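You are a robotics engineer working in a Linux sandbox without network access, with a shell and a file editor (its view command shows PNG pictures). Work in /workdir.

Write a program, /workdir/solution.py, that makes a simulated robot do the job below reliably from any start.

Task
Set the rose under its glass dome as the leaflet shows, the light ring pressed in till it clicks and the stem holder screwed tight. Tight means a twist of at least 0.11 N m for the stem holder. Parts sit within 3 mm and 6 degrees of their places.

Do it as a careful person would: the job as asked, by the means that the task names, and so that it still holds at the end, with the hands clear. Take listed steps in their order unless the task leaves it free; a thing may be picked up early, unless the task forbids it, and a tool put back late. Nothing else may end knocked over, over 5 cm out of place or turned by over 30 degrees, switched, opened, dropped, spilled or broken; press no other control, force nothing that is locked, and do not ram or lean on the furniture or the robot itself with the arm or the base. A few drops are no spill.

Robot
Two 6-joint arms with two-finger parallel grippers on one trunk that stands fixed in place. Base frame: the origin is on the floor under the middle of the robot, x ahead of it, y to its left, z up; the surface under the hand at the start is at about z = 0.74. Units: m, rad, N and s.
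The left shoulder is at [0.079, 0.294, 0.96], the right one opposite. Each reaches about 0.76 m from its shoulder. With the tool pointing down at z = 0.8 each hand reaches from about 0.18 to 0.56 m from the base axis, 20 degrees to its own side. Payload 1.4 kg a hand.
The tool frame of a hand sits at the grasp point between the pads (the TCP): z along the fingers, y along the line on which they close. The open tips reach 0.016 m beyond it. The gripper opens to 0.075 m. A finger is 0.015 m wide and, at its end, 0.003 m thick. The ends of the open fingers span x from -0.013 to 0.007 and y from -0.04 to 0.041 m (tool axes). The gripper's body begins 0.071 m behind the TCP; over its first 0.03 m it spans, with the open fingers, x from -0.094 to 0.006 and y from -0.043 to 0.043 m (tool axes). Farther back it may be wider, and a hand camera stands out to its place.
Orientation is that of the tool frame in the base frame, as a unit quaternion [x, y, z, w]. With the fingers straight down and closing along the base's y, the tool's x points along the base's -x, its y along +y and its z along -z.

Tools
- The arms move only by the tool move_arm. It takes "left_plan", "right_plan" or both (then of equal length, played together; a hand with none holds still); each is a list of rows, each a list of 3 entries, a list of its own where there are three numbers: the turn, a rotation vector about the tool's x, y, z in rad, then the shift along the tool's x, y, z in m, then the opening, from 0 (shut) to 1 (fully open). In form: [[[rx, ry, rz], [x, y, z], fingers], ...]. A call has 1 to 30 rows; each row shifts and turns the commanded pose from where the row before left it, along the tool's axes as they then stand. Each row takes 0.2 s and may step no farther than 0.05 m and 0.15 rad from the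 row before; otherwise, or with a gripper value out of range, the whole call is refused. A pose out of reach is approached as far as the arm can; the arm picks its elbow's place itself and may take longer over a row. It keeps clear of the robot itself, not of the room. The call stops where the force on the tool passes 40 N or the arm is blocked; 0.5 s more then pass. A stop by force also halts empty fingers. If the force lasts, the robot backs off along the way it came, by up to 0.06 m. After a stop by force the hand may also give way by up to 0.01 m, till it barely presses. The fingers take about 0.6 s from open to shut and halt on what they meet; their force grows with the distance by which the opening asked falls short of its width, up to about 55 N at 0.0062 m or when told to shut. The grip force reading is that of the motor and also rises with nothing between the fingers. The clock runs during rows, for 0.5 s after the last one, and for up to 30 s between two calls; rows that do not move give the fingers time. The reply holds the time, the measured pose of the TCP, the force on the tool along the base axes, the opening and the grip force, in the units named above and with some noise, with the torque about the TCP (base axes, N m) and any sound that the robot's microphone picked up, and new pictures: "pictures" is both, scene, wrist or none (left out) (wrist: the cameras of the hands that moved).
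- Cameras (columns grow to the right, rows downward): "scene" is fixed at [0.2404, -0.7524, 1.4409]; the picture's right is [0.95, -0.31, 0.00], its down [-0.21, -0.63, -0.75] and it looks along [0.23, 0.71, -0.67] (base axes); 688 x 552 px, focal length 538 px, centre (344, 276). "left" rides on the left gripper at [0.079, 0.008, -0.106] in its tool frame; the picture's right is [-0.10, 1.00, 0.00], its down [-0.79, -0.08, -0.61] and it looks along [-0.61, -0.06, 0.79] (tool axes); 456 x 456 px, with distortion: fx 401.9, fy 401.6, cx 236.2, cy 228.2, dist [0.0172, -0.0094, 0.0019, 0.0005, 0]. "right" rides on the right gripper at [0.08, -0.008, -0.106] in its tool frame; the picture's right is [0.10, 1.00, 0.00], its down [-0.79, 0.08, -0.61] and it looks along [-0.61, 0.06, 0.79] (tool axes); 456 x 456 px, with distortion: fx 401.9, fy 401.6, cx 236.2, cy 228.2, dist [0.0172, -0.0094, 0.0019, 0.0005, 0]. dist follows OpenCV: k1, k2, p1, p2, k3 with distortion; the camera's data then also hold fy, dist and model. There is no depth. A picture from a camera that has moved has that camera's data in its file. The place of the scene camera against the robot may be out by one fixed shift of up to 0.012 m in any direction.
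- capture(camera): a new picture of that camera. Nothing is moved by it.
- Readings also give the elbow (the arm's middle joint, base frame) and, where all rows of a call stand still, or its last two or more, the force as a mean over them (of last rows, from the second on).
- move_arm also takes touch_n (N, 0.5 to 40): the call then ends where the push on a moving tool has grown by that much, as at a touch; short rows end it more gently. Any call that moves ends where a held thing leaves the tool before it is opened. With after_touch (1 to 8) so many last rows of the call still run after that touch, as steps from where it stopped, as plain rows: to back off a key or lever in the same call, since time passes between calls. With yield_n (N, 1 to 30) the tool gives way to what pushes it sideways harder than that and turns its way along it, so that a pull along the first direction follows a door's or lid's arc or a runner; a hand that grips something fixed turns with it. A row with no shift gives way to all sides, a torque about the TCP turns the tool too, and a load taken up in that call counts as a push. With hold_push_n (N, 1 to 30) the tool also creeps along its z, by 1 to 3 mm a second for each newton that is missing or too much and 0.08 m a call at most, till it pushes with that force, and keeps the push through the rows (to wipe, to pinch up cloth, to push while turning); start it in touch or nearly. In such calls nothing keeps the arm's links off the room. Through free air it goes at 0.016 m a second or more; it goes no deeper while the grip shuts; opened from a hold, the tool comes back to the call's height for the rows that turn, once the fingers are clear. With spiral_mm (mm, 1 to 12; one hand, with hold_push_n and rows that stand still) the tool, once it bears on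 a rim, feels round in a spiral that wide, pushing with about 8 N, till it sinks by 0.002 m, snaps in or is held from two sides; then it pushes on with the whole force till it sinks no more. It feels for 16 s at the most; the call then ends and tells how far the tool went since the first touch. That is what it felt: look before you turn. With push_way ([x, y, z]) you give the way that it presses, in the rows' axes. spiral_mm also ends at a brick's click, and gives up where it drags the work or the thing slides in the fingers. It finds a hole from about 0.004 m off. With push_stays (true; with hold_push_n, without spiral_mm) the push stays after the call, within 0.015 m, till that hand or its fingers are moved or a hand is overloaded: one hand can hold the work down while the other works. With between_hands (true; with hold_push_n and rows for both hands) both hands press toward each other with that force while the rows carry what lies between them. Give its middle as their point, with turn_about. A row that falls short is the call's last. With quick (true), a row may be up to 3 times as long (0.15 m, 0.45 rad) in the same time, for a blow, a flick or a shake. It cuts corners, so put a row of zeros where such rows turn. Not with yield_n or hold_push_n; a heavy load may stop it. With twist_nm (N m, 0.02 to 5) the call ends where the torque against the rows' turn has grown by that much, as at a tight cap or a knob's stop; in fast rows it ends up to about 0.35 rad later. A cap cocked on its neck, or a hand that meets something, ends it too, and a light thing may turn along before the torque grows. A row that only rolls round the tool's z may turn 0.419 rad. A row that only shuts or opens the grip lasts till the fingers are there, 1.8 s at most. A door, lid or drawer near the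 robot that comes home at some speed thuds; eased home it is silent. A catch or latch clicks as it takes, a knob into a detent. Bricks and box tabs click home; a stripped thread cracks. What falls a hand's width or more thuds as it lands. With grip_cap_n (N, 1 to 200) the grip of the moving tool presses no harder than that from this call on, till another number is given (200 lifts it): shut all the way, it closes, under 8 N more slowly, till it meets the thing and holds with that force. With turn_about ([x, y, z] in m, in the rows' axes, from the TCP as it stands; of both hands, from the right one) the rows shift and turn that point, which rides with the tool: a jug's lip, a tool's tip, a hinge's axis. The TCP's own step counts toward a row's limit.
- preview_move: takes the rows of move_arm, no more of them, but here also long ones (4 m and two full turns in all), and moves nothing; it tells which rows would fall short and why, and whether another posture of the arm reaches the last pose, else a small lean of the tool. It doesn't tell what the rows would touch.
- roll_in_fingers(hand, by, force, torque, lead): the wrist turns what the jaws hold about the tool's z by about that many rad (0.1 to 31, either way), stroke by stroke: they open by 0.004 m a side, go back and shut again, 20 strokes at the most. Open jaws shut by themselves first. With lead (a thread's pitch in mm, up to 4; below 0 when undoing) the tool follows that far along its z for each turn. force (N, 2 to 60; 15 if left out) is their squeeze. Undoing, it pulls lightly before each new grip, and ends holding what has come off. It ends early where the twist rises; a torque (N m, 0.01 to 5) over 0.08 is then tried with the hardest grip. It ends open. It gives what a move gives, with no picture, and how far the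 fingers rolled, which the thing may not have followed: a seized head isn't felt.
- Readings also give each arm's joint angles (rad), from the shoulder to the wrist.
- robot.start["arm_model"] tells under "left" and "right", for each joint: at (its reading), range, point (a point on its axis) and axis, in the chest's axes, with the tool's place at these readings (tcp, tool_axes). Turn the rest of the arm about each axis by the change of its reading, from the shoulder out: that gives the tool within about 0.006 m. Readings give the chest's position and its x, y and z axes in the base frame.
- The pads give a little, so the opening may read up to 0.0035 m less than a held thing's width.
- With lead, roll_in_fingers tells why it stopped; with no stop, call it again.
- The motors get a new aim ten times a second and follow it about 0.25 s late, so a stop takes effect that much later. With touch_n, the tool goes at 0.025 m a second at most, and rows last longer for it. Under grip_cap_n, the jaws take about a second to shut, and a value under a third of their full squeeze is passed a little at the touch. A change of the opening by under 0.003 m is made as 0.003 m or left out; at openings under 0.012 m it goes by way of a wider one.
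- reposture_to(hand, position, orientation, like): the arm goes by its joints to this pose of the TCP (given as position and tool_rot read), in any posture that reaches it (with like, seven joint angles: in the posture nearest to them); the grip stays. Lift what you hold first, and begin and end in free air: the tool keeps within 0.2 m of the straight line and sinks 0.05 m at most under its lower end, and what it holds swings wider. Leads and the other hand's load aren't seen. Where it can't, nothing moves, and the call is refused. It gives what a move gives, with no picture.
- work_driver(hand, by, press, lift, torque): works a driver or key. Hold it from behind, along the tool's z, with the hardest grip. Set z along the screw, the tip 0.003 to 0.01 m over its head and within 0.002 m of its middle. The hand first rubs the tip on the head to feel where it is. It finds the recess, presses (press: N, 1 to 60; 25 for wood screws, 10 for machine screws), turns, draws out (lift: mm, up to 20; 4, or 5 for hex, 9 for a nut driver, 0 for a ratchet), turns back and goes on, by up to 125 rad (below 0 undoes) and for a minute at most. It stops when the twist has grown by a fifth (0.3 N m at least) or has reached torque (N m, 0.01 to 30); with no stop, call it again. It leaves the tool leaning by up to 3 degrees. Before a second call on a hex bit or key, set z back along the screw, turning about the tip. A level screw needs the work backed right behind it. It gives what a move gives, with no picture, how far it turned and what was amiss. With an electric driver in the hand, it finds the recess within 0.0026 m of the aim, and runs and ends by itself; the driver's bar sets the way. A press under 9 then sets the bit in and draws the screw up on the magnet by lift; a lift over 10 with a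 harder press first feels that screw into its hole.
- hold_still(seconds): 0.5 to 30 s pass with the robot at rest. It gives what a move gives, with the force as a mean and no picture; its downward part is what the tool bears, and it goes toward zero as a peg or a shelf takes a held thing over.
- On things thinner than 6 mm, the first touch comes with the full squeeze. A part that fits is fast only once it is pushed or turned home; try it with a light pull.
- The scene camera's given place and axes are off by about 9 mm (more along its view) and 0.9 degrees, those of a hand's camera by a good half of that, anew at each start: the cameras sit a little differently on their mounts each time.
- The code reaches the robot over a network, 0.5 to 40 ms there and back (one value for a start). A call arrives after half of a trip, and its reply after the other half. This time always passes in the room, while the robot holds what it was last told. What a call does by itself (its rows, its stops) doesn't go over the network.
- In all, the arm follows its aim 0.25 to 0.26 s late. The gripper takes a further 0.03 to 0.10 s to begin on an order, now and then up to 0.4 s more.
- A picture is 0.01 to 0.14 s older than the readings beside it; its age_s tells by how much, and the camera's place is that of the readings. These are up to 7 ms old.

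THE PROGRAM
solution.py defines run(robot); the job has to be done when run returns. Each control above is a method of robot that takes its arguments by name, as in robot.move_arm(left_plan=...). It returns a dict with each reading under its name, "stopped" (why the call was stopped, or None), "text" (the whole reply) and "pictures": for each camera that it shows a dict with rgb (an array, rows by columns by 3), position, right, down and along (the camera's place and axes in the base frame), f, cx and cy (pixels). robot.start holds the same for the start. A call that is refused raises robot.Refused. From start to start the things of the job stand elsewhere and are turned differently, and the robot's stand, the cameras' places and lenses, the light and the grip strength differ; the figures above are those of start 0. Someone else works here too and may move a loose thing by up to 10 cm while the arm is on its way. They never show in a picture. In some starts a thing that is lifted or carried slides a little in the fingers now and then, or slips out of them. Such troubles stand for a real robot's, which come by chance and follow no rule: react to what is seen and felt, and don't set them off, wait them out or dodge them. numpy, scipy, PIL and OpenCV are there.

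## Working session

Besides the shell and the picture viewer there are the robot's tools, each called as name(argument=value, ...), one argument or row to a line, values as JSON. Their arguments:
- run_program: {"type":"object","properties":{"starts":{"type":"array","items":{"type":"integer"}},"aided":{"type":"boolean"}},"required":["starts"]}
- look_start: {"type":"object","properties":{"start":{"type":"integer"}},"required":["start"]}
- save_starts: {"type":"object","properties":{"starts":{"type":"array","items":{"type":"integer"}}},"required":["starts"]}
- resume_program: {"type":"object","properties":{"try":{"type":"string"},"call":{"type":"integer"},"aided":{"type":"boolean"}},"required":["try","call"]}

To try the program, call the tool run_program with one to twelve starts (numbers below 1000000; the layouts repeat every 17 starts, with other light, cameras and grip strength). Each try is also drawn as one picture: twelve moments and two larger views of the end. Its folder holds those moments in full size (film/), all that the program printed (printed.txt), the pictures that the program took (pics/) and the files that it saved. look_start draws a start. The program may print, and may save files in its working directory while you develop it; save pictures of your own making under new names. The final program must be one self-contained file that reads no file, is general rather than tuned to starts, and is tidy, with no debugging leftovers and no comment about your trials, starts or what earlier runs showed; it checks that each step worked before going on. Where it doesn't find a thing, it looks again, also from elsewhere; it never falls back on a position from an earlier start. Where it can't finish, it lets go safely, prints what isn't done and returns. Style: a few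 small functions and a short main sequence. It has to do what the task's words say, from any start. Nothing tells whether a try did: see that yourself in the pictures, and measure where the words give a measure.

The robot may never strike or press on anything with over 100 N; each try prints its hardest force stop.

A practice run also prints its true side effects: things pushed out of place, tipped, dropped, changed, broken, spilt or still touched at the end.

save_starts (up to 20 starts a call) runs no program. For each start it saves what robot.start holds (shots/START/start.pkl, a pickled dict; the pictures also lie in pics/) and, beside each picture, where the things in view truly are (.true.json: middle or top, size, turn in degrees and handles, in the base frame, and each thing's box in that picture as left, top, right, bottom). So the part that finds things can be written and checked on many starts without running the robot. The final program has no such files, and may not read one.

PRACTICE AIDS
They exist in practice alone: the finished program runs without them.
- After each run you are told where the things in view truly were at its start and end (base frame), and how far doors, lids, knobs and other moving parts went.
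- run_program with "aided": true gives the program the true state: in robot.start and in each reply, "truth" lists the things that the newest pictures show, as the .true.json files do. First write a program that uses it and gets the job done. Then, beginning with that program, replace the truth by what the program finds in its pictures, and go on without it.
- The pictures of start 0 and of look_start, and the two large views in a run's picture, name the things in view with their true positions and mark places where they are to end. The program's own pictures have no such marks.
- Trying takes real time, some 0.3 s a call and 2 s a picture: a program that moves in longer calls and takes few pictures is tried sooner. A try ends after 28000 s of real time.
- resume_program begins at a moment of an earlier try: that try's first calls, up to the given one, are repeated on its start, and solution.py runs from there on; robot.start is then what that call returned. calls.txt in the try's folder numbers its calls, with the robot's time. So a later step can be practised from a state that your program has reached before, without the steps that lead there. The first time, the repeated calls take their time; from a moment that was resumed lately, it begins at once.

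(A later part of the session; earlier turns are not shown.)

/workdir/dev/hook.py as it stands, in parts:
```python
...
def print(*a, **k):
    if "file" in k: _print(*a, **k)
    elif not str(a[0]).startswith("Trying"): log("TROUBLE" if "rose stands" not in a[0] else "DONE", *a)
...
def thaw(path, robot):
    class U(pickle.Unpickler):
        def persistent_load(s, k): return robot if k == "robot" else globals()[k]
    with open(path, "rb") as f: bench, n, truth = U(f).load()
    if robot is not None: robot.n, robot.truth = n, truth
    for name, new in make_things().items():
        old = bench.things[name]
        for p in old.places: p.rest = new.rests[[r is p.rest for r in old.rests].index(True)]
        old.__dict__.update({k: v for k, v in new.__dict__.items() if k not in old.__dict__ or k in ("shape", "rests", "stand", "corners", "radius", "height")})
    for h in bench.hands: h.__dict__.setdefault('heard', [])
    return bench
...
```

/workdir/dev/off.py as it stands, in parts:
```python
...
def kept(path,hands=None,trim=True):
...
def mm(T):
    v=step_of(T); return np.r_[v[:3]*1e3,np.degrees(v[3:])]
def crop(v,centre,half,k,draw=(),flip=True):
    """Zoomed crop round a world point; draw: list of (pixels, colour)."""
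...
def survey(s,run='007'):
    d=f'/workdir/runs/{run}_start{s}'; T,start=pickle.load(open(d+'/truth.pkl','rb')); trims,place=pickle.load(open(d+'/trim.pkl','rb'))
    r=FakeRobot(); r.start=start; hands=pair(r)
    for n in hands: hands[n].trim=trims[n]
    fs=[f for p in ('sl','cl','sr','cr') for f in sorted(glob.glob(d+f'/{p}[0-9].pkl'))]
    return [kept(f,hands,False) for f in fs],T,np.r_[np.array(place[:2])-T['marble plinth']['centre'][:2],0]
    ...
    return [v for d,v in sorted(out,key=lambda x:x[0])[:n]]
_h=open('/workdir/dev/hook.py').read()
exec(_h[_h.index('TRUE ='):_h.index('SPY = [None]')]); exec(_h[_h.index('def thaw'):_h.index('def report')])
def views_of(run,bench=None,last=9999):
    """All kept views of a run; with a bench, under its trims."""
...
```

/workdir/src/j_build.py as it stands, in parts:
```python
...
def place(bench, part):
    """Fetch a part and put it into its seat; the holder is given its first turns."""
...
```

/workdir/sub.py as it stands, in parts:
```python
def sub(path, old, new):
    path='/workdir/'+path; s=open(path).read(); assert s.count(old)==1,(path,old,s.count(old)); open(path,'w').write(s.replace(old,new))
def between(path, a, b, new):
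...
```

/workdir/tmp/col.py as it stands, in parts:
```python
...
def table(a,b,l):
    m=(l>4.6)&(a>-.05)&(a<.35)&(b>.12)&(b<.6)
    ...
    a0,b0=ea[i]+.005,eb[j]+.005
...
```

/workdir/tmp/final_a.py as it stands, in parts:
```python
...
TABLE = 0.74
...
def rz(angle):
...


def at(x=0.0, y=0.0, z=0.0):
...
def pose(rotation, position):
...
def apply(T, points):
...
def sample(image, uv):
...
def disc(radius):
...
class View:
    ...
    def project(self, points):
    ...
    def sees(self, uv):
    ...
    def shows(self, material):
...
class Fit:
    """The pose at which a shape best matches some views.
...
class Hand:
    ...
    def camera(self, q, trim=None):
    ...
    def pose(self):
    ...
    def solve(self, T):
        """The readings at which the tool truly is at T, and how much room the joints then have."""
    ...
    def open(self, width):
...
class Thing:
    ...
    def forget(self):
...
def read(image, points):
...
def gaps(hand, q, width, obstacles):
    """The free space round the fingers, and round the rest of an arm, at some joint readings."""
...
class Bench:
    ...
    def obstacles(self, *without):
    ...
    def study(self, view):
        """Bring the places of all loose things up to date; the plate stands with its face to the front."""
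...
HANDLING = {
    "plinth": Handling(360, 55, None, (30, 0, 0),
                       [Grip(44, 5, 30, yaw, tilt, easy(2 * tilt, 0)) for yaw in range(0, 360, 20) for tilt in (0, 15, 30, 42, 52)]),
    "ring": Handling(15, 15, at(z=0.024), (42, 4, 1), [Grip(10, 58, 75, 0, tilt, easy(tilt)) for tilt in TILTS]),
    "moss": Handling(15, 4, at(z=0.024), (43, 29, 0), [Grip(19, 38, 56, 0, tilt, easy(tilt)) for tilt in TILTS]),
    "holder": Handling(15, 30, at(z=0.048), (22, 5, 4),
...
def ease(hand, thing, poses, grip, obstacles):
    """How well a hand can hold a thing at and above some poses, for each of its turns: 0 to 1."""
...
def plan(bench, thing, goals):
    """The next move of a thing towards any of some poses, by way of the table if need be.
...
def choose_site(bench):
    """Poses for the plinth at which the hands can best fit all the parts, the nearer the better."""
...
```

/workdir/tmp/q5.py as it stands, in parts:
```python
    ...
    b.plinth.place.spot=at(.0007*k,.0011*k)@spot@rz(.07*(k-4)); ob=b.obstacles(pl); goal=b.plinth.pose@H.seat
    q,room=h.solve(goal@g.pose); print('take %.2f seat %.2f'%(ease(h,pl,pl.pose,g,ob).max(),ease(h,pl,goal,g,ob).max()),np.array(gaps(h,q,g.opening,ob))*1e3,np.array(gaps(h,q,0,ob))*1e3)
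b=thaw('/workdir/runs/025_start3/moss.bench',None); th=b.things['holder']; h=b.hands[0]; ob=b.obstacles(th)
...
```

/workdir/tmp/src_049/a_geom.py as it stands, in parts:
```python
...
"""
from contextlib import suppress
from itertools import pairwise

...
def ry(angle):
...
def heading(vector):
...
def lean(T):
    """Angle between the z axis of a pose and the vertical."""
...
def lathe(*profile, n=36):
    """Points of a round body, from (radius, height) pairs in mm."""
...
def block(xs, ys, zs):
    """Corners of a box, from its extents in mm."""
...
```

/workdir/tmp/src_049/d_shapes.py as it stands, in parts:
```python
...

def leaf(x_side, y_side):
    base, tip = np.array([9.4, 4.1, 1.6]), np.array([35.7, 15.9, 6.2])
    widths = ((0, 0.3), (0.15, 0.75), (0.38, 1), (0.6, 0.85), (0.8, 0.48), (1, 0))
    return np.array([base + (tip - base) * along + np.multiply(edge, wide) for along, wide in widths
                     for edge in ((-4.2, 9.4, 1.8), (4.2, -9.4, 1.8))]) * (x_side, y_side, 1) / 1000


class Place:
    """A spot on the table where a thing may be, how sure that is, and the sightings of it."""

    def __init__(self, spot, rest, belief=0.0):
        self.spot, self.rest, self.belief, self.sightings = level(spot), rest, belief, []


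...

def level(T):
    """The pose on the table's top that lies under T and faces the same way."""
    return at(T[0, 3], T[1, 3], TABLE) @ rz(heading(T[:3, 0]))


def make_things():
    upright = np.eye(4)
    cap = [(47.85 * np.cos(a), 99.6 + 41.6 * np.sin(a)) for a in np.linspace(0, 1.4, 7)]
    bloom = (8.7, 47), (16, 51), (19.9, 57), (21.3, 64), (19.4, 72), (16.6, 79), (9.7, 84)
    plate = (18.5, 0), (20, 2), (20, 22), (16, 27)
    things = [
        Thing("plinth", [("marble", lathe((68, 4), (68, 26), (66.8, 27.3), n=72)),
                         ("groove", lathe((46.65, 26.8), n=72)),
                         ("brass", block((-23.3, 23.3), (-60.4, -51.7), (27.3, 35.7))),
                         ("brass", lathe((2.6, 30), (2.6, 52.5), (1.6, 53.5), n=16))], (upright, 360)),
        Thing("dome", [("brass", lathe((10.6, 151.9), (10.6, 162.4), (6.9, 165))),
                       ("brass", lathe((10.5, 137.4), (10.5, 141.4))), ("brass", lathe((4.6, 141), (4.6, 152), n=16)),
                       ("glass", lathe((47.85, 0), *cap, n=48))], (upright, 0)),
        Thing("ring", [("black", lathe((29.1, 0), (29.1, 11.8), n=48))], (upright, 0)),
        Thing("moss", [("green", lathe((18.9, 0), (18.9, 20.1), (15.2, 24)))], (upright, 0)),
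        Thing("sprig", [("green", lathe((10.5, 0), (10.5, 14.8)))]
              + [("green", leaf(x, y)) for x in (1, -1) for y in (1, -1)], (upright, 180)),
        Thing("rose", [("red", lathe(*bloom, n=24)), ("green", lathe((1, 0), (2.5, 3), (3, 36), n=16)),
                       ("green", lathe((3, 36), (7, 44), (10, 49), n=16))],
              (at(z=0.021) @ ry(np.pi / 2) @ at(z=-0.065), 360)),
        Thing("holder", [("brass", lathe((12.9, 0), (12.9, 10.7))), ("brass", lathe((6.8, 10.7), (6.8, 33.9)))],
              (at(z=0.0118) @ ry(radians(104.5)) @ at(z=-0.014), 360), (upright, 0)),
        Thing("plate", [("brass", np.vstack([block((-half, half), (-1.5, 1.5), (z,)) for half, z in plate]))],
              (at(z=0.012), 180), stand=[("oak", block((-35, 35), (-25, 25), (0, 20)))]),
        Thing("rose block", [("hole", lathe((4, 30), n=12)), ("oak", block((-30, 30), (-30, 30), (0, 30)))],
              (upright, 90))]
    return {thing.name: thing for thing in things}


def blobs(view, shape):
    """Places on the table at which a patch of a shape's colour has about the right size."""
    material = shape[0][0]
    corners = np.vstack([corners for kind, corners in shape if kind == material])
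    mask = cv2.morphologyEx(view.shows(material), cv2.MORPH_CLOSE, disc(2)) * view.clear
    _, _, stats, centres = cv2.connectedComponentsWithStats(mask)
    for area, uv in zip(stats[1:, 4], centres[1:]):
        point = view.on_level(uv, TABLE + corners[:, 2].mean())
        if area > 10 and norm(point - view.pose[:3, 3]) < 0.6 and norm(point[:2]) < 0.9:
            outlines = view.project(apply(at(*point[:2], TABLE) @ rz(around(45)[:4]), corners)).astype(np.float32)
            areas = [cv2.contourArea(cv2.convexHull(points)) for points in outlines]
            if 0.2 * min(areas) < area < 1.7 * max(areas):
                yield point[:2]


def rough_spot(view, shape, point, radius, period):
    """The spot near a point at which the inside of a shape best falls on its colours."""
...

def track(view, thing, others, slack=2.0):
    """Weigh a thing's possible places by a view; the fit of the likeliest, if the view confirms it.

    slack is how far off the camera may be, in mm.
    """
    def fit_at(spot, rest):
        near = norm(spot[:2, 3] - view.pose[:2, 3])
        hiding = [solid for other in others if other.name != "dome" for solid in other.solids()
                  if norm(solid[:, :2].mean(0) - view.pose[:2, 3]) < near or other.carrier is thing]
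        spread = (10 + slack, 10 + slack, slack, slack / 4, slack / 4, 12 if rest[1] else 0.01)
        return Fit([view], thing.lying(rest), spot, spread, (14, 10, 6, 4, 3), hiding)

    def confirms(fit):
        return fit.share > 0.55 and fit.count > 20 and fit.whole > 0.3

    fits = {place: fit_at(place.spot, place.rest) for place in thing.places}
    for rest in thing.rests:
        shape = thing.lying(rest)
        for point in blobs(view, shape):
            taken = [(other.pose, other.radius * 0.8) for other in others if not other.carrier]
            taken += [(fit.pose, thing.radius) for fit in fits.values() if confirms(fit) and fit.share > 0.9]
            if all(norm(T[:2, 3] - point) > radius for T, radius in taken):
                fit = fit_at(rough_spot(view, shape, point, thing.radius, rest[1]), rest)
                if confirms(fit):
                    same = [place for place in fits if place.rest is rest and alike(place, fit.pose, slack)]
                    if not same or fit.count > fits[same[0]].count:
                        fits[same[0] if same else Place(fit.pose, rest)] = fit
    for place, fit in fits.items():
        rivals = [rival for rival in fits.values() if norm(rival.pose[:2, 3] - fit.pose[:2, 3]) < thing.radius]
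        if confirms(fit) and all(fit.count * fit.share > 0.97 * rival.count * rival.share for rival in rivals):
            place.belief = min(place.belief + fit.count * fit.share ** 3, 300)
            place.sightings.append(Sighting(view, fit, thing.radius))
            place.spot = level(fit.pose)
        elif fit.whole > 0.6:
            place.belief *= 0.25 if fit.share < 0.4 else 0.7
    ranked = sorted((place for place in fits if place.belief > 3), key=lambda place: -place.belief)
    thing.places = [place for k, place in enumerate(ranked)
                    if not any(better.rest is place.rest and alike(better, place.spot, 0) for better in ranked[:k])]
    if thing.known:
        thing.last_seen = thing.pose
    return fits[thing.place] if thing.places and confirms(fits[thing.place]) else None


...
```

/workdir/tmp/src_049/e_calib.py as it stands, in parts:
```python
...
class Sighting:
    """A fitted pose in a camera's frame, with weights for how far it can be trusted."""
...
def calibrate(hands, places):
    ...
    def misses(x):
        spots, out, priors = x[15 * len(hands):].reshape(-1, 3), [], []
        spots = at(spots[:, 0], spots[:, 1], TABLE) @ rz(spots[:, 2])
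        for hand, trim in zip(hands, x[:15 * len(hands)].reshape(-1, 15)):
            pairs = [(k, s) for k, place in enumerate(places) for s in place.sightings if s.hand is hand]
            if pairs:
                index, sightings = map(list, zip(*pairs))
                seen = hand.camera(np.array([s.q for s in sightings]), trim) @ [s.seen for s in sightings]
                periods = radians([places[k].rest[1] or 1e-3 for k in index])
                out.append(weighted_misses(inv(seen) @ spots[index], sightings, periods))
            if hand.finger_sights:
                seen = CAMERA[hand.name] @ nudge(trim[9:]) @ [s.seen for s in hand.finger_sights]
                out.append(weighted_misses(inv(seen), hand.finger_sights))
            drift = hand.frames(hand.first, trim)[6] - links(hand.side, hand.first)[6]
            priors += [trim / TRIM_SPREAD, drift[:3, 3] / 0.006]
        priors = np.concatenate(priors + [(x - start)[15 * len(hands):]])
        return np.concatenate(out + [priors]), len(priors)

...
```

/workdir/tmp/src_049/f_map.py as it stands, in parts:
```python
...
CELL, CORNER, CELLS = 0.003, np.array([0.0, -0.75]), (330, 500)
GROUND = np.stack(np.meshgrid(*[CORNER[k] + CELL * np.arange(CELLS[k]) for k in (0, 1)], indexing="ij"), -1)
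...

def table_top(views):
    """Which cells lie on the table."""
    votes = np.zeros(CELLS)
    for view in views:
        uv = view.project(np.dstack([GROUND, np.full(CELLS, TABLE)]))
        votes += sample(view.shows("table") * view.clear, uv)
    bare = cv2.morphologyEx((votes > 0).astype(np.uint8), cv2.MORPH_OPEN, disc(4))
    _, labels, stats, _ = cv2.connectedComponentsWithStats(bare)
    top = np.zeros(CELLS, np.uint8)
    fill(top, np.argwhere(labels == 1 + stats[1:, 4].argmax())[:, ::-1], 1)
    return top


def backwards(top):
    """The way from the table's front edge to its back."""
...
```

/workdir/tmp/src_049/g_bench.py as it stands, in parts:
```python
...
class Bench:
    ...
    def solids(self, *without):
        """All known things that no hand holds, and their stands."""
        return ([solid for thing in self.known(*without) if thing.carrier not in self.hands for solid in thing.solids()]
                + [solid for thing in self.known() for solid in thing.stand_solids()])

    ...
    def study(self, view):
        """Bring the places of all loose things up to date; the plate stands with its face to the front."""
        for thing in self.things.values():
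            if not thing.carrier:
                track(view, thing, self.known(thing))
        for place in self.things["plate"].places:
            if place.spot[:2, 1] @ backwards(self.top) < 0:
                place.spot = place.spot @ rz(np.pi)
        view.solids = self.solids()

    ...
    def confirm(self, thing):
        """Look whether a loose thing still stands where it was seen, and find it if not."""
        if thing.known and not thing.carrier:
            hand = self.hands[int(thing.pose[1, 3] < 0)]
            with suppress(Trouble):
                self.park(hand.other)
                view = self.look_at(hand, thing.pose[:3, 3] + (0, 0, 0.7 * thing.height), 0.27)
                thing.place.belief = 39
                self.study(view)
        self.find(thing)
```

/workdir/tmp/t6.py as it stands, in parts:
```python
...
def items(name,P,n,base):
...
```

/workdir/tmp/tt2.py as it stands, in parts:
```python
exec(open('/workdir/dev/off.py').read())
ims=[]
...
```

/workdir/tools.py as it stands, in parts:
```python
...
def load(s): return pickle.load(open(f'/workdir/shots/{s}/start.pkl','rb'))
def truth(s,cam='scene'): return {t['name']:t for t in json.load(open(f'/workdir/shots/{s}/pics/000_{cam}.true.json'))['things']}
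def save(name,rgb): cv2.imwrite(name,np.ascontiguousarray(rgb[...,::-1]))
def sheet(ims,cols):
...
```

```bash
cd /workdir && cat > tmp/u1.py <<'EOF'
exec(open('/workdir/dev/off.py').read())
for tag in ('plinth','dome'):
    b=thaw(f'/workdir/runs/049_start9/{tag}.bench',None); p=b.things['plate']
    print(tag,'plinth',mm(b.plinth.pose),'plate',mm(p.pose))
    ob=b.obstacles(p); goal=b.plinth.pose@HANDLING['plate'].seat
    for h in b.hands:
        for g in HANDLING['plate'].grips:
            tool=goal@g.pose; q,room=h.solve(tool); q2,room2=h.solve(at(z=.03)@tool)
            print(h.name,HANDLING['plate'].grips.index(g),'take %.2f seat %.2f'%(ease(h,p,p.pose,g,ob).max(),ease(h,p,goal,g,ob).max()),'room %.2f %.2f'%(room,room2),np.degrees(q).round(),np.array(gaps(h,q,g.opening,ob))*1e3)
EOF
python tmp/u1.py
```

```text
plinth plinth [419.9   60.27 740.     0.     0.   151.92] plate [ 413.18 -303.29  752.     -0.     -0.   -107.36]
left 0 take 0.00 seat 0.16 room 0.09 0.09 [ -14.   54.  -15.  -23.  -45. -113.] [10.48 50.  ]
left 1 take 0.00 seat 0.00 room -0.00 -0.00 [ -12.   58.  -20.  -17.  -50. -118.] [10.51 34.88]
left 2 take 0.00 seat 0.00 room -1.05 -1.05 [ -26.   35.   63. -146.   -1.  177.] [10.64 20.66]
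left 3 take 0.00 seat 0.00 room -0.56 -0.61 [-27.  93. -76.  30.   2.  -2.] [9.42 6.24]
right 0 take 0.92 seat 0.00 room -0.95 -0.95 [  49.   87.  -76.   38.  -11. -172.] [10.41 15.53]
right 1 take 0.67 seat 0.00 room -0.97 -0.97 [  49.   89.  -76.   43.  -12. -174.] [22.46  4.  ]
right 2 take 0.14 seat 0.00 room -0.28 -0.28 [ 65.  91. -76. -11. -49.  85.] [13.34 21.02]
right 3 take 0.00 seat 0.00 room -0.29 -0.34 [ 32.  92. -76.  15.  38. -50.] [14.66 13.07]
dome plinth [420.81  61.2  743.74   0.38  -0.18 152.02] plate [ 416.18 -311.74  752.     -0.     -0.   -111.36]
left 0 take 0.00 seat 0.02 room 0.09 0.09 [ -14.   54.  -16.  -22.  -45. -113.] [7.5  2.88]
left 1 take 0.00 seat 0.00 room -0.00 -0.00 [ -12.   58.  -21.  -16.  -50. -118.] [ 7.5  18.94]
left 2 take 0.00 seat 0.00 room -1.05 -1.05 [ -26.   33.   63. -144.   -1.  177.] [ 0.   23.39]
left 3 take 0.00 seat 0.00 room -0.57 -0.62 [-27.  93. -76.  30.   2.  -2.] [ -6.  -25.5]
right 0 take 0.91 seat 0.00 room -0.94 -0.94 [  49.   87.  -76.   38.  -11. -172.] [ 30. -19.]
right 1 take 0.66 seat 0.00 room -0.96 -0.96 [  49.   89.  -76.   43.  -12. -173.] [ 45. -19.]
right 2 take 0.54 seat 0.00 room -0.28 -0.28 [ 64.  90. -76. -11. -48.  86.] [-2. 18.]
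right 3 take 0.00 seat 0.00 room -0.30 -0.35 [ 32.  91. -76.  15.  38. -50.] [ -6. -18.]
```

```bash
cd /workdir && ./r 049_start9 126 160 150; cat > tmp/u2.py <<'EOF'
exec(open('/workdir/dev/off.py').read())
b=thaw(f'/workdir/runs/049_start9/survey.bench',None); p=b.things['plate']
print('plinth',mm(b.plinth.pose),'plate',mm(p.pose))
s=choose_site(b); print(np.array([mm(x)[[0,1,5]] for x in s]).round())
for v in views_of('049_start9',b,130):
    if v.n>79:
        b.study(v); print(v.n,mm(b.plinth.pose)[[0,1,5]],[(mm(q.spot)[[0,1,5]],round(q.belief)) for q in p.places], v.truth['marble plinth']['centre'],v.truth['marble plinth']['yaw'])
        if v.n==90: b.plinth.forget()
        if 94<v.n<100 and b.plinth.known: s=choose_site(b); print(np.array([mm(x)[[0,1,5]] for x in s]).round())
EOF
python tmp/u2.py
```

```text
126  v126 l plinth in hand: -0.3 -0.1 0.1 0.1 -0.5 0.7 n=249 s=0.59 w=0.69
153  frozen plinth
159  plan ring right 4 35.0 0.42 0.06 True
plinth [480.89  40.68 740.     0.     0.    60.57] plate [ 413.18 -303.29  752.     -0.     -0.   -107.36]
[[420.  60. -59.]
 [420.  60. -44.]
 [420.  60. -29.]
 [420.  60. -14.]
 [420.  60.  16.]
 [405.  60. -59.]
 [405.  60. -44.]
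 [405.  60. -29.]
 [405.  60. -14.]
 [405.  60.   1.]
 [405.  60.  16.]
 [405.  60.  31.]
 [420.  45. -59.]
 [420.  45. -44.]
 [420.  45. -29.]
 [420.  75. -44.]
 [420.  75. -29.]
 [435.  60. -44.]
 [435.  45. -44.]]
83 [480.89  40.68  60.57] [(array([ 413.18, -303.29, -107.36]), 300)] [0.481, 0.042, 0.767] 60.0
90 [480.89  40.68  60.57] [(array([ 413.18, -303.29, -107.36]), 300)] [0.504, 0.122, 0.767] 61.0
98 [480.89  40.68  60.57] [(array([ 413.18, -303.29, -107.36]), 300)] [0.504, 0.122, 0.767] 61.0
105 [503.97 122.49  27.34] [(array([ 413.18, -303.29, -107.36]), 300)] [0.504, 0.122, 0.767] 61.0
126 [422.75  59.13 151.28] [(array([ 413.18, -303.29, -107.36]), 300)] [0.424, 0.061, 0.776] 152.0
```

```bash
cd /workdir && cat > tmp/u2.py <<'EOF'
exec(open('/workdir/dev/off.py').read())
b=thaw(f'/workdir/runs/049_start9/survey.bench',None); p=b.things['plate']
b.plinth.place.spot=at(.504,.122,TABLE)@rz(radians(61))
s=choose_site(b); print(np.array([mm(x)[[0,1,5]] for x in s]).round())
print(plan(b,b.plinth,s)[3:])
EOF
python tmp/u2.py; grep -a "plan plinth" runs/049_start9/log.txt
```

```text
[[405.  60. -59.]
 [405.  60. -44.]
 [405.  60. -29.]
 [405.  60. -14.]
 [405.  60.   1.]
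 [405.  60.  16.]
 [405.  60.  31.]
 [420.  60. -44.]
 [420.  60. -29.]
 [420.  60. -14.]
 [420.  75. -44.]
 [420.  75. -29.]
 [420.  45. -44.]
 [420.  45. -29.]]
(array([[ 0.97,  0.24,  0.  ,  0.41],
       [-0.24,  0.97,  0.  ,  0.06],
       [ 0.  ,  0.  ,  1.  ,  0.74],
       [ 0.  ,  0.  ,  0.  ,  1.  ]]), np.True_)
[83 198s] plan plinth left 0 0.0 [0.42 0.08] True
[98 239s] plan plinth left 25 0.0 [0.42 0.06] True
[124 276s] plan plinth left 25 0.0 [0.42 0.06] True
```

```bash
cd /workdir && ./r 049_start14 930 1260 140 | grep -v " plinth: " | cut -c1-140 | head -70; for s in 22 10 12 15 16 7 9; do ./r 049_start$s 900 1400 140 | grep -A12 "plan dome" | grep -a "miss" | tr '\n' '|'; echo; done
```

```text
975  v970 l dome part: -8.5 -0.4 -1.5 -1.2 1.7 0 n=220 s=0.63 w=0.64
975  v975 l dome part: -8.5 -0.4 -1.5 -1.2 1.7 0 n=220 s=0.63 w=0.64
975  miss -8.4 8.5 63.1 1.1 2.4 0.1 T:-7-4 y239 t3 z83-254
1006  v1002 l dome part: 0.5 -0.5 1.7 -0.5 -1 -0.1 n=234 s=0.49 w=0.87
1006  v1006 l dome part: 0.5 -0.5 1.7 -0.5 -1 -0.1 n=234 s=0.49 w=0.87
1006  miss 1.1 -0.3 18.1 -0.9 -0.8 -0.2 T:-11 y239 t0 z39-205
1022  down 8 0.2 11.9 -0.1 -1.3 0.2 1.7 1.2 2 T:01 y239 t3 z30-203
1046  down 3.4 0.2 9.9 0.1 -0.5 -0 -0.9 -1.1 1.9 T:2-5 y238 t6 z26-204
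1071  down -0.1 0.4 9.1 0.1 0 0.3 -0.9 -1.8 3.3 T:1-5 y238 t6 z26-204
1091  down 0.9 -0.1 9.3 0 -0.1 0.6 -1.2 0.1 4.8 T:0-7 y238 t6 z26-204
1109  down -3.9 0.5 9.2 0.1 1 0.3 -1.1 -2.6 3.2 T:1-7 y238 t7 z26-205
1133  down 5.2 0.1 10.3 0.3 -0.8 -0.2 0.8 1 1.5 T:0-4 y237 t6 z27-204
1160  down 6.3 1.4 10 0.5 -2 -0.2 0.3 1.3 3.8 T:1-7 y237 t6 z26-204
1167  AGAIN the dome did not go in
1171  plan dome right 3 50.0 0.42 0.12 True
1176  v1176 r dome in hand: -5.6 -5.6 -0.9 -0.5 4.4 -0.3 n=91 s=0.58 w=0.47
1226  v1221 l dome part: -4.3 -6.5 1.8 -3.4 0.1 -0.1 n=220 s=0.62 w=0.65
1226  v1226 l dome part: -4.3 -6.5 1.8 -3.4 0.1 -0.1 n=220 s=0.62 w=0.65
1226  miss -10.2 -0.2 63.8 -2.1 3 -0.1 T:-4-5 y237 t5 z81-255
1258  v1253 l dome part: 1.7 -1.1 1.3 -0.5 -1.3 -0 n=261 s=0.55 w=0.89
1258  v1258 l dome part: 1.7 -1.1 1.3 -0.5 -1.3 -0 n=261 s=0.55 w=0.89
1258  miss 1.7 -1.9 18 -1.2 -0.9 -0.2 T:-11 y237 t1 z38-205
968  miss -5.1 -5.2 62.8 -1.9 1.8 -0.2 T:-1-3 y248 t4 z81-253|
1093  miss -8 -3.6 65.9 -2.1 3.1 0.2 T:-2-4 y19 t3 z83-256|
1084  miss -9 -2.9 68.1 -2.3 3.1 0.2 T:5-1 y1 t3 z86-258|
1031  miss -6 -9.4 61.2 -3.6 2.2 0.1 T:2-6 y261 t3 z80-250|
1131  miss -8.2 5.9 65.4 1.7 2.3 -0.2 T:2-5 y318 t3 z83-255|
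1104  miss -1.9 -1.8 65.5 -1.6 -0 -0 T:-3-2 y279 t2 z85-254|
1015  miss -4.1 -4 64.7 -2.5 1.9 0 T:-02 y240 t3 z82-253|
```

```bash
cd /workdir && cat > tmp/u3.py <<'EOF'
exec(open('/workdir/dev/off.py').read())
ims=[]
for run,first,name in (('049_start7',1340,'name plate'),('048_start5',900,'name plate'),('049_start23',268,'moss cushion'),('049_start13',905,'rose head')):
    c=[]
    fs=[f for f in sorted(glob.glob(f'/workdir/runs/{run}/v*.pkl')) if int(f[-8:-4])>=first]
    vs=[kept(f) for f in fs]; t=vs[-1].truth[name]; print(run,t)
    for f,v in zip(fs,vs):
        if v.truth[name]['centre']!=t['centre']: continue
        P=np.array(t['centre'])
        if v.sees(v.project(P[None]))[0]: c.append((norm(v.pose[:3,3]-P),f[-8:-4],v))
    c.sort(key=lambda x:x[0]); print([(round(d,2),n) for d,n,v in c])
    ims+=[crop(v,t['centre'],60,2.5) for d,n,v in (c*5)[:5]]
save('/workdir/tmp/a.png',sheet(ims,5))
EOF
python tmp/u3.py
```

```text
049_start7 {'name': 'name plate', 'centre': [0.326, -0.051, 0.741], 'size': [0.04, 0.003, 0.027], 'yaw': 20.0, 'tilt': 90, 'foot_top_z': [0.74, 0.743]}
[(np.float64(0.27), '1391')]
048_start5 {'name': 'name plate', 'centre': [0.341, -0.005, 0.741], 'size': [0.04, 0.003, 0.027], 'yaw': -69.0, 'tilt': 90, 'foot_top_z': [0.74, 0.743]}
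[(np.float64(0.36), '1165')]
049_start23 {'name': 'moss cushion', 'centre': [0.478, 0.35, 0.759], 'size': [0.037, 0.037, 0.024], 'yaw': -76.0, 'tilt': 90, 'foot_top_z': [0.733, 0.784]}
[(np.float64(0.23), '0291'), (np.float64(0.28), '0282'), (np.float64(0.28), '0298'), (np.float64(0.28), '0285'), (np.float64(0.29), '0280'), (np.float64(0.35), '0294'), (np.float64(0.41), '0300')]
049_start13 {'name': 'rose head', 'centre': [0.343, 0.133, 0.782], 'size': [0.043, 0.043, 0.085], 'yaw': -170.0, 'tilt': 180, 'foot_top_z': [0.74, 0.825]}
[(np.float64(0.15), '1007'), (np.float64(0.15), '1041'), (np.float64(0.15), '1067'), (np.float64(0.15), '1023'), (np.float64(0.25), '1032'), (np.float64(0.27), '1053'), (np.float64(0.27), '1056'), (np.float64(0.3), '1060')]
```

View /workdir/tmp/a.png

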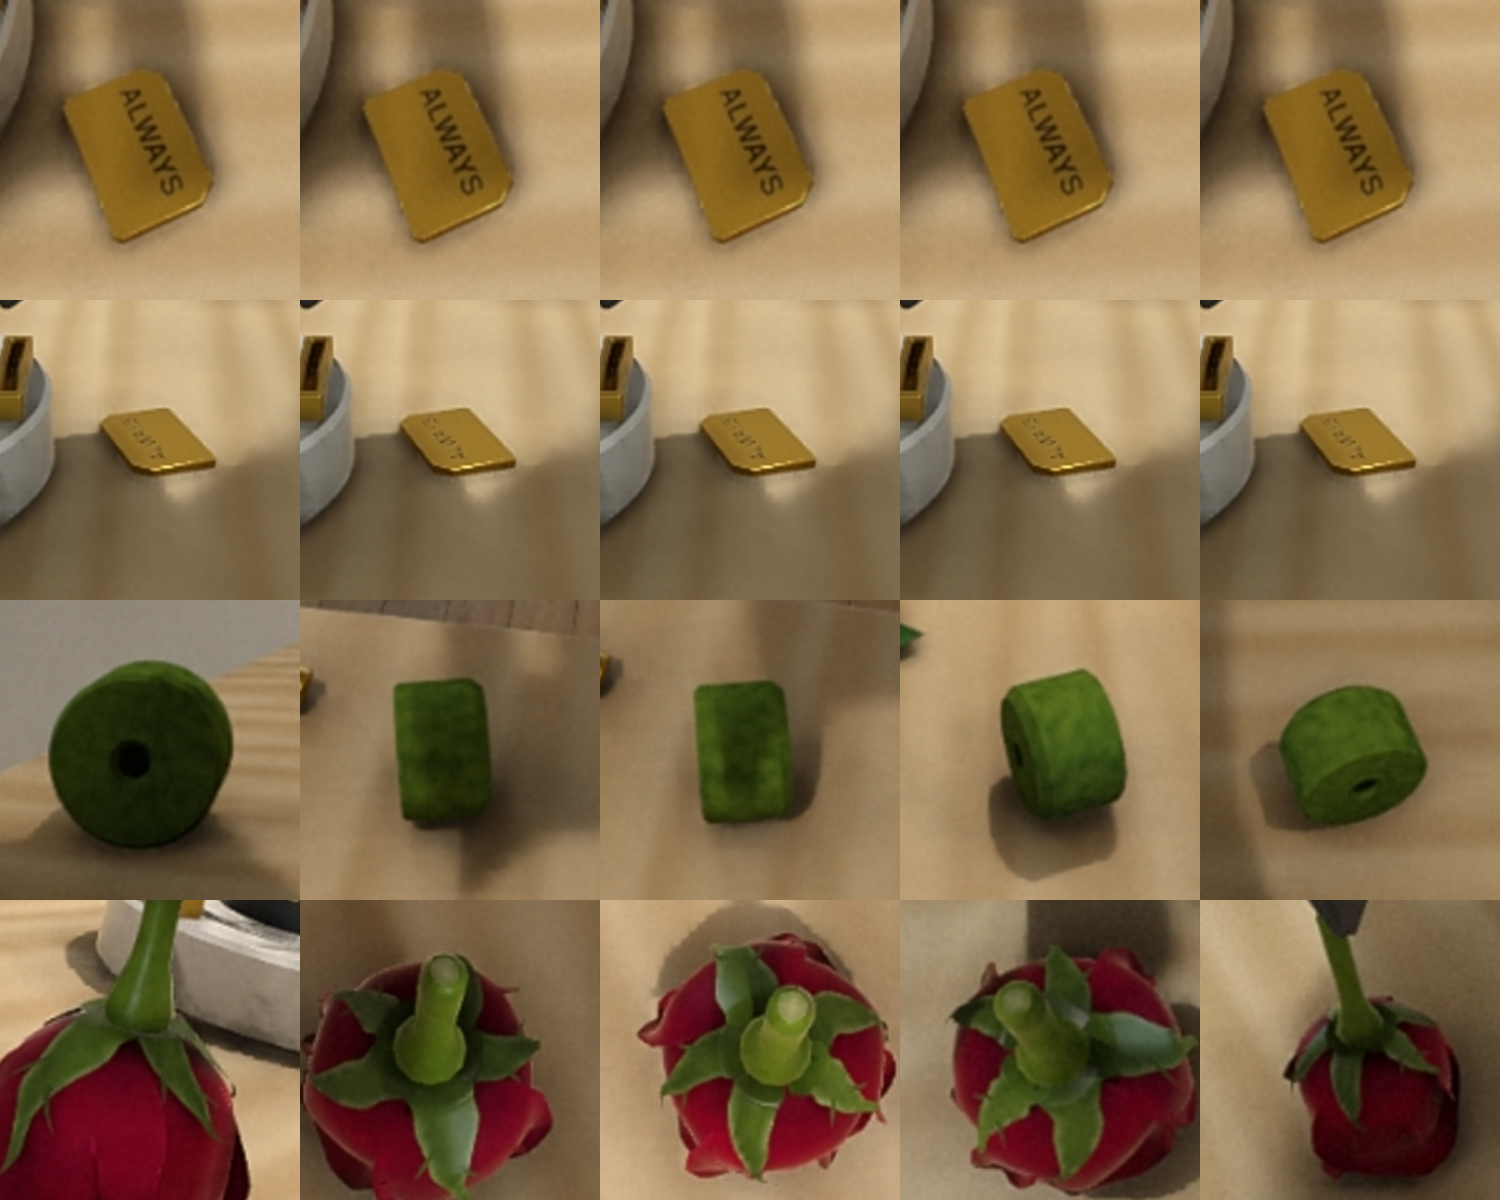

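```bash
cd /workdir && cat > tmp/u4.py <<'EOF'
exec(open('/workdir/dev/off.py').read())
c=[]
for f in sorted(glob.glob('/workdir/runs/049_start*/v*.pkl')):
    o=pickle.load(open(f,'rb')); t=o['truth'].get('name plate')
    if not t or t.get('tilt',0)>10: continue
    P=np.array(t['centre']); C=o['pose']; d=C[:3,3]-P; face=np.array([np.sin(radians(t['yaw'])),-np.cos(radians(t['yaw'])),0])
    p=apply(inv(C),P)
    if d@face/norm(d)<-.4 and p[2]>0 and abs(p[0]/p[2])<.5 and -.5<p[1]/p[2]<.1: c.append((norm(d),f,P))
c.sort(key=lambda x:x[0]); print([(round(d,2),f[18:]) for d,f,P in c[:10]])
save('/workdir/tmp/a.png',sheet([crop(kept(f),P,50,2.5) for d,f,P in c[:6]],6))
EOF
python tmp/u4.py
```

```text
[(np.float64(0.31), 'start22/v1083.pkl'), (np.float64(0.32), 'start22/v1112.pkl'), (np.float64(0.33), 'start23/v0339.pkl'), (np.float64(0.37), 'start13/v0064.pkl'), (np.float64(0.43), 'start14/v0065.pkl')]
```

View /workdir/tmp/a.png

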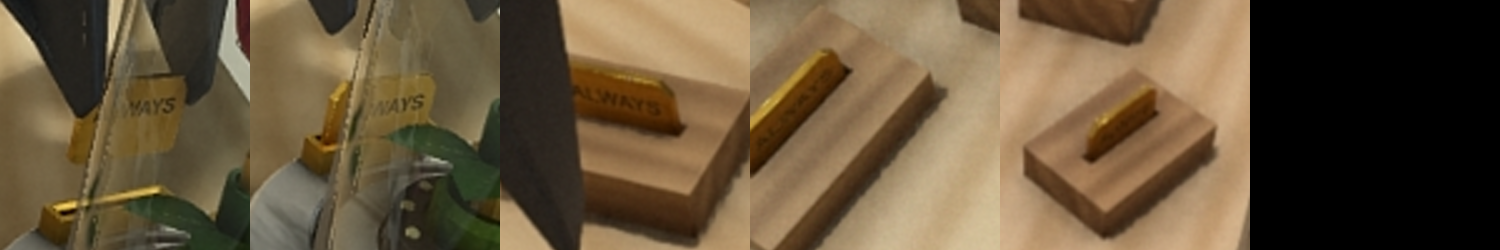

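```bash
cd /workdir && for n in moss rose; do grep -ah "grip $n" runs/04[89]*/log.txt | awk '{printf "%s/%s ", $6,$8}'; echo; done; grep -ah "plan plate" runs/0*/log.txt | awk '{print $5,$6}' | sort | uniq -c; ./r 049_start13 255 285 120; ./r 049_start23 255 272 120; ./r 049_start13 815 836 120; ./r 049_start16 735 755 120;  ./r 049_start16 825 840 120
```

```text
36.3/7.2 36.4/5.9 36.9/7.2 36.0/5.8 36.7/6.5 36.9/6.6 37.0/7.4 36.7/7.6 36.5/3.4 36.7/5.8 36.5/6.5 36.9/6.9 36.3/7.8 35.9/7.1 36.7/6.5 
35.5/4.8 34.3/4.6 33.9/5.7 35.3/5.4 35.0/4.6 34.0/4.0 37.1/3.1 35.0/5.6 36.5/3.1 34.1/6.1 34.2/5.9 37.1/4.1 35.4/4.3 34.6/4.9 34.2/6.1 33.8/6.6 35.0/6.7 34.7/4.6 
     12 left 1
     29 right 1
      2 right 3
      4 right 54.0
265  grip moss w 37.0 F 7.4 off -0.8 -0 -0.6 -0.1 0.1 -0.2
266  AGAIN stopped in row 4 left hand: the held thing left the tool
277  plan moss left 2 15.0 0.41 -0.06 True
284  v284 l moss: -0.6 1.3 1.3 0 -0 0.3 n=134 s=1.00 w=0.99
264  grip moss w 36.3 F 7.8 off 0.1 0 -0.7 -0.3 0.1 -0.2
266  plan moss left 1 0.0 0.35 0.14 True
267  AGAIN stopped in row 9 left hand: the held thing left the tool
827  grip rose w 36.5 F 3.1 off 0.3 -0 -1.9 -0 -0.1 -0.3
830  plan rose right 9 74.0 0.4 -0.06 True
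833  AGAIN the rose is not in the fingers
745  grip sprig w 20.1 F 1.1 off 1.2 0 0.4 0.3 0.6 0.1
748  v748 r sprig in hand: -1.6 4 3.9 -1.5 2.5 -2.9 n=20 s=0.13 w=0.84
748  plan sprig right 67 25.0 0.47 -0.12 True
752  v752 r sprig in hand: 0 0 0 -0 0 -0 n=0 s=0.00 w=0.79
752  AGAIN the sprig is not in the fingers
829  v829 r plinth: 0.2 0.7 -0.4 0.2 -0 0.1 n=316 s=0.72 w=0.54
829  line 0.1 0.48 0.1
836  AGAIN stopped in row 1 right hand: the held thing left the tool
```

```bash
cd /workdir
cat > tmp/e1.py <<'EOF'
import sys; sys.path.insert(0,'/workdir')
from sub import *
sub('src/a_geom.py','from contextlib import suppress\n','from collections import Counter, namedtuple\nfrom contextlib import suppress\n')
between('src/d_shapes.py','class Place:','def level(T):','''# A way in which a thing can lie on the table: its pose, the turn about the vertical after which it
# looks the same again (degrees), how good it is for putting the thing down, and what it stands in.
# Rests with a merit under 1 are those that a thing comes to by falling.
Rest = namedtuple("Rest", "pose period merit stand", defaults=(1, []))


class Place:
    """A spot on the table where a thing may be, how sure that is, and the sightings of it."""

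    def __init__(self, spot, rest, belief=0.0):
        self.spot, self.rest, self.belief, self.sightings = level(spot), rest, belief, []


class Thing:
    """Something that is recognised by its shape; the first piece's material is what it is sought by.

    A loose thing has `places`; one that is held or built in has a `carrier` and a pose `offset` from it.
    `home` is the place of its stand, if it has one.
    """

    def __init__(self, name, shape, *rests):
        self.name, self.shape, self.rests = name, shape, rests
        self.places, self.carrier, self.offset, self.home = [], None, None, None
        self.last_seen, self.lost = at(0.45, 0, TABLE), False
        self.grip, self.fitter, self.tries, self.done = None, None, Counter(), False
        self.corners = np.vstack([corners for _, corners in shape])
        lying = np.vstack([corners for _, corners in self.lying(rests[0])])
        self.radius, self.height = norm(lying[:, :2], axis=1).max(), lying[:, 2].max()

    @property
    def place(self):
        return max(self.places, key=lambda place: place.belief, default=None)

    @property
    def known(self):
        rivals = [place.belief for place in self.places if self.lost and place is not self.place]
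        return bool(self.carrier or self.places and self.place.belief > max([SURE, *np.multiply(rivals, 1.5)]))

    @property
    def pose(self):
        if self.carrier:
            return self.carrier.pose @ self.offset
        return self.place.spot @ self.place.rest.pose if self.places else self.last_seen

    def forget(self):
        self.last_seen, self.carrier, self.places, self.lost = self.pose, None, [], True

    def in_sight(self, T):
        """The shape at a pose, less the foot that is sunk in a stand or a slot."""
        sunk = 0.008 if self.rests[0].stand and lean(T) < 1 and not isinstance(self.carrier, Hand) else 0
        return [(material, np.maximum(corners, (-1, -1, sunk))) for material, corners in self.shape]

    def lying(self, rest):
        """The shape as it rests on the table."""
        return [(material, apply(rest.pose, corners)) for material, corners in self.in_sight(rest.pose)] + rest.stand

    def solids(self):
        return [apply(self.pose, corners) for _, corners in self.shape]

    def stand_solids(self):
        return [apply(self.home.spot, corners) for _, corners in self.home.rest.stand] if self.home else []


''')
sub('src/d_shapes.py','''def leaf(x_side''','''SURE = 40  # the belief above which a thing counts as found


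def leaf(x_side''')
between('src/d_shapes.py','def make_things():','def blobs(','''def make_things():
    upright, over = np.eye(4), ry(np.pi / 2)
    cap = [(47.85 * np.cos(a), 99.6 + 41.6 * np.sin(a)) for a in np.linspace(0, 1.4, 7)]
    bloom = (8.7, 47), (16, 51), (19.9, 57), (21.3, 64), (19.4, 72), (16.6, 79), (9.7, 84)
    plate = (18.5, 0), (20, 2), (20, 22), (16, 27)
    things = [
        Thing("plinth", [("marble", lathe((68, 4), (68, 26), (66.8, 27.3), n=72)),
                         ("groove", lathe((46.65, 26.8), n=72)),
                         ("brass", block((-23.3, 23.3), (-60.4, -51.7), (27.3, 35.7))),
                         ("brass", lathe((2.6, 30), (2.6, 52.5), (1.6, 53.5), n=16))], Rest(upright, 360)),
        Thing("dome", [("brass", lathe((10.6, 151.9), (10.6, 162.4), (6.9, 165))),
                       ("brass", lathe((10.5, 137.4), (10.5, 141.4))), ("brass", lathe((4.6, 141), (4.6, 152), n=16)),
                       ("glass", lathe((47.85, 0), *cap, n=48))], Rest(upright, 0)),
        Thing("ring", [("black", lathe((29.1, 0), (29.1, 11.8), n=48))], Rest(upright, 0)),
        Thing("moss", [("green", lathe((18.9, 0), (18.9, 20.1), (15.2, 24)))],
              Rest(upright, 0), Rest(at(z=0.0189) @ over @ at(z=-0.012), 360, 0.5)),
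        Thing("sprig", [("green", lathe((10.5, 0), (10.5, 14.8)))]
              + [("green", leaf(x, y)) for x in (1, -1) for y in (1, -1)], Rest(upright, 180)),
        Thing("rose", [("red", lathe(*bloom, n=24)), ("green", lathe((1, 0), (2.5, 3), (3, 36), n=16)),
                       ("green", lathe((3, 36), (7, 44), (10, 49), n=16))],
              Rest(at(z=0.021) @ over @ at(z=-0.065), 360), Rest(at(z=0.085) @ over @ over, 0, 0)),
        Thing("holder", [("brass", lathe((12.9, 0), (12.9, 10.7))), ("brass", lathe((6.8, 10.7), (6.8, 33.9)))],
              Rest(at(z=0.0118) @ ry(radians(104.5)) @ at(z=-0.014), 360), Rest(upright, 0)),
        Thing("plate", [("brass", np.vstack([block((-half, half), (-1.5, 1.5), (z,)) for half, z in plate]))],
              Rest(at(z=0.012), 180, 1, [("oak", block((-35, 35), (-25, 25), (0, 20)))]),
              Rest(at(z=0.0015) @ over @ rz(np.pi / 2) @ at(z=-0.0135), 360, 0.5)),
        Thing("rose block", [("hole", lathe((4, 30), n=12)), ("oak", block((-30, 30), (-30, 30), (0, 30)))],
              Rest(upright, 90))]
    return {thing.name: thing for thing in things}


''')
between('src/d_shapes.py','def track(',None,'''def track(view, thing, others, slack=2.0):
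    """Weigh a thing's possible places by a view; the fit of the likeliest, if the view confirms it.

    slack is how far off the camera may be, in mm.
    """
    def fit_at(spot, rest):
        near = norm(spot[:2, 3] - view.pose[:2, 3])
        hiding = [solid for other in others if other.name != "dome" for solid in other.solids()
                  if norm(solid[:, :2].mean(0) - view.pose[:2, 3]) < near or other.carrier is thing]
        spread = (10 + slack, 10 + slack, slack, slack / 4, slack / 4, 12 if rest.period else 0.01)
        return Fit([view], thing.lying(rest), spot, spread, (14, 10, 6, 4, 3), hiding)

    def confirms(fit):
        shows_turn = thing.name != "plinth" or fit.information[5, 5] > 8000  # only its slot does
        return fit.share > 0.55 and fit.count > 20 and fit.whole > 0.3 and shows_turn

    fits = {place: fit_at(place.spot, place.rest) for place in thing.places}
    for rest in (rest for rest in thing.rests if rest.merit == 1 or thing.lost):
        shape = thing.lying(rest)
        for point in blobs(view, shape):
            taken = [(other.pose, other.radius * 0.8) for other in others if not other.carrier]
            taken += [(fit.pose, thing.radius) for fit in fits.values() if confirms(fit) and fit.share > 0.9 and not thing.lost]
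            if any(norm(T[:2, 3] - point) < radius for T, radius in taken):
                continue
            spot = rough_spot(view, shape, point, thing.radius, rest.period)
            for fit in (fit_at(spot @ rz(yaw), rest) for yaw in ((0, np.pi) if rest.merit < 1 <= rest.period else (0,))):
                same = [place for place in fits if place.rest is rest and alike(place, fit.pose, slack)]
                if confirms(fit) and (not same or fit.count > fits[same[0]].count):
                    fits[same[0] if same else Place(fit.pose, rest)] = fit
    for place, fit in fits.items():
        rivals = [rival for rival in fits.values() if norm(rival.pose[:2, 3] - fit.pose[:2, 3]) < thing.radius]
        if confirms(fit) and all(fit.count * fit.share > 0.97 * rival.count * rival.share for rival in rivals):
            place.belief = min(place.belief + fit.count * fit.share ** 3, 300)
            place.sightings.append(Sighting(view, fit, thing.radius))
            place.spot = level(fit.pose)
        elif fit.whole > 0.6:
            place.belief *= 0.25 if fit.share < 0.4 else 0.7
    ranked = sorted((place for place in fits if place.belief > 3), key=lambda place: -place.belief)
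    thing.places = [place for k, place in enumerate(ranked)
                    if not any(better.rest is place.rest and alike(better, place.spot, 0) for better in ranked[:k])]
    if thing.known:
        thing.last_seen, thing.home = thing.pose, thing.place if thing.place.rest.stand else thing.home
    return fits[thing.place] if thing.places and confirms(fits[thing.place]) else None


def alike(place, spot, slack):
    """Whether a spot is the same as a place, but for the error of the camera."""
    period = radians(place.rest.period or 1)
    turned = (heading(spot[:3, 0]) - heading(place.spot[:3, 0]) + period / 2) % period - period / 2
    return norm(spot[:2, 3] - place.spot[:2, 3]) < 0.014 + slack * 0.002 and abs(turned) < 0.3
''')
sub('src/e_calib.py','places[k].rest[1] or','places[k].rest.period or')
between('src/f_map.py','def table_top','    _, labels','''def table_top(views):
    """Which cells lie on the table."""
    votes = np.zeros(CELLS)
    for view in views:
        uv = view.project(np.dstack([GROUND, np.full(CELLS, TABLE)]))
        votes += sample((view.shows("table") - np.float32(0.4)) * view.clear, uv)
    bare = cv2.morphologyEx((votes > 0).astype(np.uint8), cv2.MORPH_OPEN, disc(4))
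''')
sub('src/g_bench.py','''for thing in self.known() for solid in thing.stand_solids()''','''for thing in self.things.values() for solid in thing.stand_solids()''')
sub('src/g_bench.py','''            if place.spot[:2, 1] @ backwards(self.top) < 0:''','''            if place.rest.stand and place.spot[:2, 1] @ backwards(self.top) < 0:''')
sub('src/g_bench.py','thing.place.belief = 39','thing.place.belief = SURE')
sub('dev/hook.py','''        for p in old.places: p.rest = new.rests[[r is p.rest for r in old.rests].index(True)]
''','''        for p in old.places + [old.__dict__.get("home")]:
            if p and not any(p.rest is r for r in new.rests): p.rest = new.rests[[r is p.rest for r in old.rests].index(True)]
        if name == "plate" and old.places and not old.__dict__.get("home") and old.places[0].rest.stand: old.home = old.places[0]
''')
sub('dev/hook.py','"rests", "stand", ','"rests", ')
EOF
python tmp/e1.py && cat > tmp/u5.py <<'EOF'
exec(open('/workdir/dev/off.py').read())
print(mm(make_things()['plate'].rests[1].pose), make_things()['plate'].rests[1].pose[:3,:3].round())
# yaw information of the plinth: true yaw against a wrong one
for run in ('049_start9','049_start10','049_start12','049_start8'):
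    b=thaw(f'/workdir/runs/{run}/survey.bench',None); good=[]; bad=[]
    for v in views_of(run,b,130):
        t=v.truth['marble plinth']
        if t['centre'][2]>.769: continue
        for out,d in ((good,0),(bad,-34),(bad,100),(bad,190)):
            f=Fit([v],b.plinth.lying(b.plinth.rests[0]),at(*t['centre'][:2],TABLE)@rz(radians(t['yaw']+d)),(12,12,2,.5,.5,12),(14,10,6,4,3))
            if f.share>.55 and f.count>20 and f.whole>.3 and (d==0 or abs((np.degrees(heading(f.pose[:3,0]))-t['yaw']+180)%360-180)>8): out.append(int(f.information[5,5]))
    print(run,sorted(good),'\n   bad',sorted(bad))
EOF
python tmp/u5.py
```

```text
[-13.5    0.     1.5   69.28  69.28  69.28] [[ 0. -0.  1.]
 [ 1.  0.  0.]
 [-0.  1.  0.]]
049_start9 [21, 64, 536, 930, 2129, 2301, 2659, 3143, 5317, 5724, 5751, 6566, 9937, 11574, 12915, 14013, 14153, 14838, 18037, 20102, 20258, 21028, 21419, 21452, 107834] 
   bad [21, 23, 25, 49, 51, 56, 59, 77, 77, 81, 105, 106, 108, 114, 114, 119, 129, 139, 163, 177, 186, 187, 230, 235, 238, 269, 280, 297, 319, 321, 342, 363, 365, 366, 371, 396, 400, 406, 424, 465, 500, 505, 510, 515, 532, 571, 599, 660, 672, 700, 860, 1011, 1114, 1116, 1218, 1248, 1614, 2287, 2794, 2897, 2950, 3179, 3412, 3763, 4001, 4369, 5265, 16793]
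049_start10 [19, 20, 328, 3207, 3777, 4191, 4276, 4438, 4791, 4922, 5075, 5287, 5604, 6586, 7304, 7940, 9319, 10658, 13384, 20334, 73868, 82549] 
   bad [25, 37, 37, 51, 57, 89, 91, 92, 95, 108, 111, 122, 132, 134, 135, 158, 172, 206, 224, 309, 321, 363, 397, 534, 603, 655, 684, 702, 713, 740, 744, 778, 787, 816, 828, 926, 948, 985, 1000, 2860, 3605, 3971, 6709]
049_start12 [73, 2554, 3596, 5949, 8223, 8391, 11454, 11521, 11772, 12766, 13747, 14404, 14462, 15408, 17508, 18760, 19424, 20557, 22814, 27719, 141042] 
   bad [33, 34, 62, 80, 95, 110, 113, 145, 159, 164, 164, 165, 166, 167, 170, 195, 211, 233, 245, 260, 273, 280, 305, 311, 326, 359, 362, 367, 419, 449, 526, 548, 576, 847, 1026, 1519, 1819, 1833, 1962, 2017, 2119, 2175, 2270, 2747, 3765, 3835, 4516, 6488, 16130]
049_start8 [24, 80, 89, 107, 2267, 2408, 3943, 4511, 4705, 5173, 5984, 6724, 7345, 7370, 8111, 8129, 8680, 10634, 14148, 14884, 14953, 15760, 21254, 24009, 35401, 45414] 
   bad [41, 42, 66, 71, 84, 84, 90, 94, 97, 98, 101, 104, 110, 110, 112, 114, 120, 124, 127, 128, 137, 155, 157, 160, 195, 195, 199, 230, 238, 251, 254, 259, 262, 263, 303, 325, 333, 351, 351, 370, 395, 415, 416, 455, 586, 601, 640, 717, 878, 914, 967, 1052, 1105, 1189, 1249, 1298, 1434, 1435, 2136, 2797, 2954, 3044, 3356, 3469, 5022, 5405, 9741]
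```

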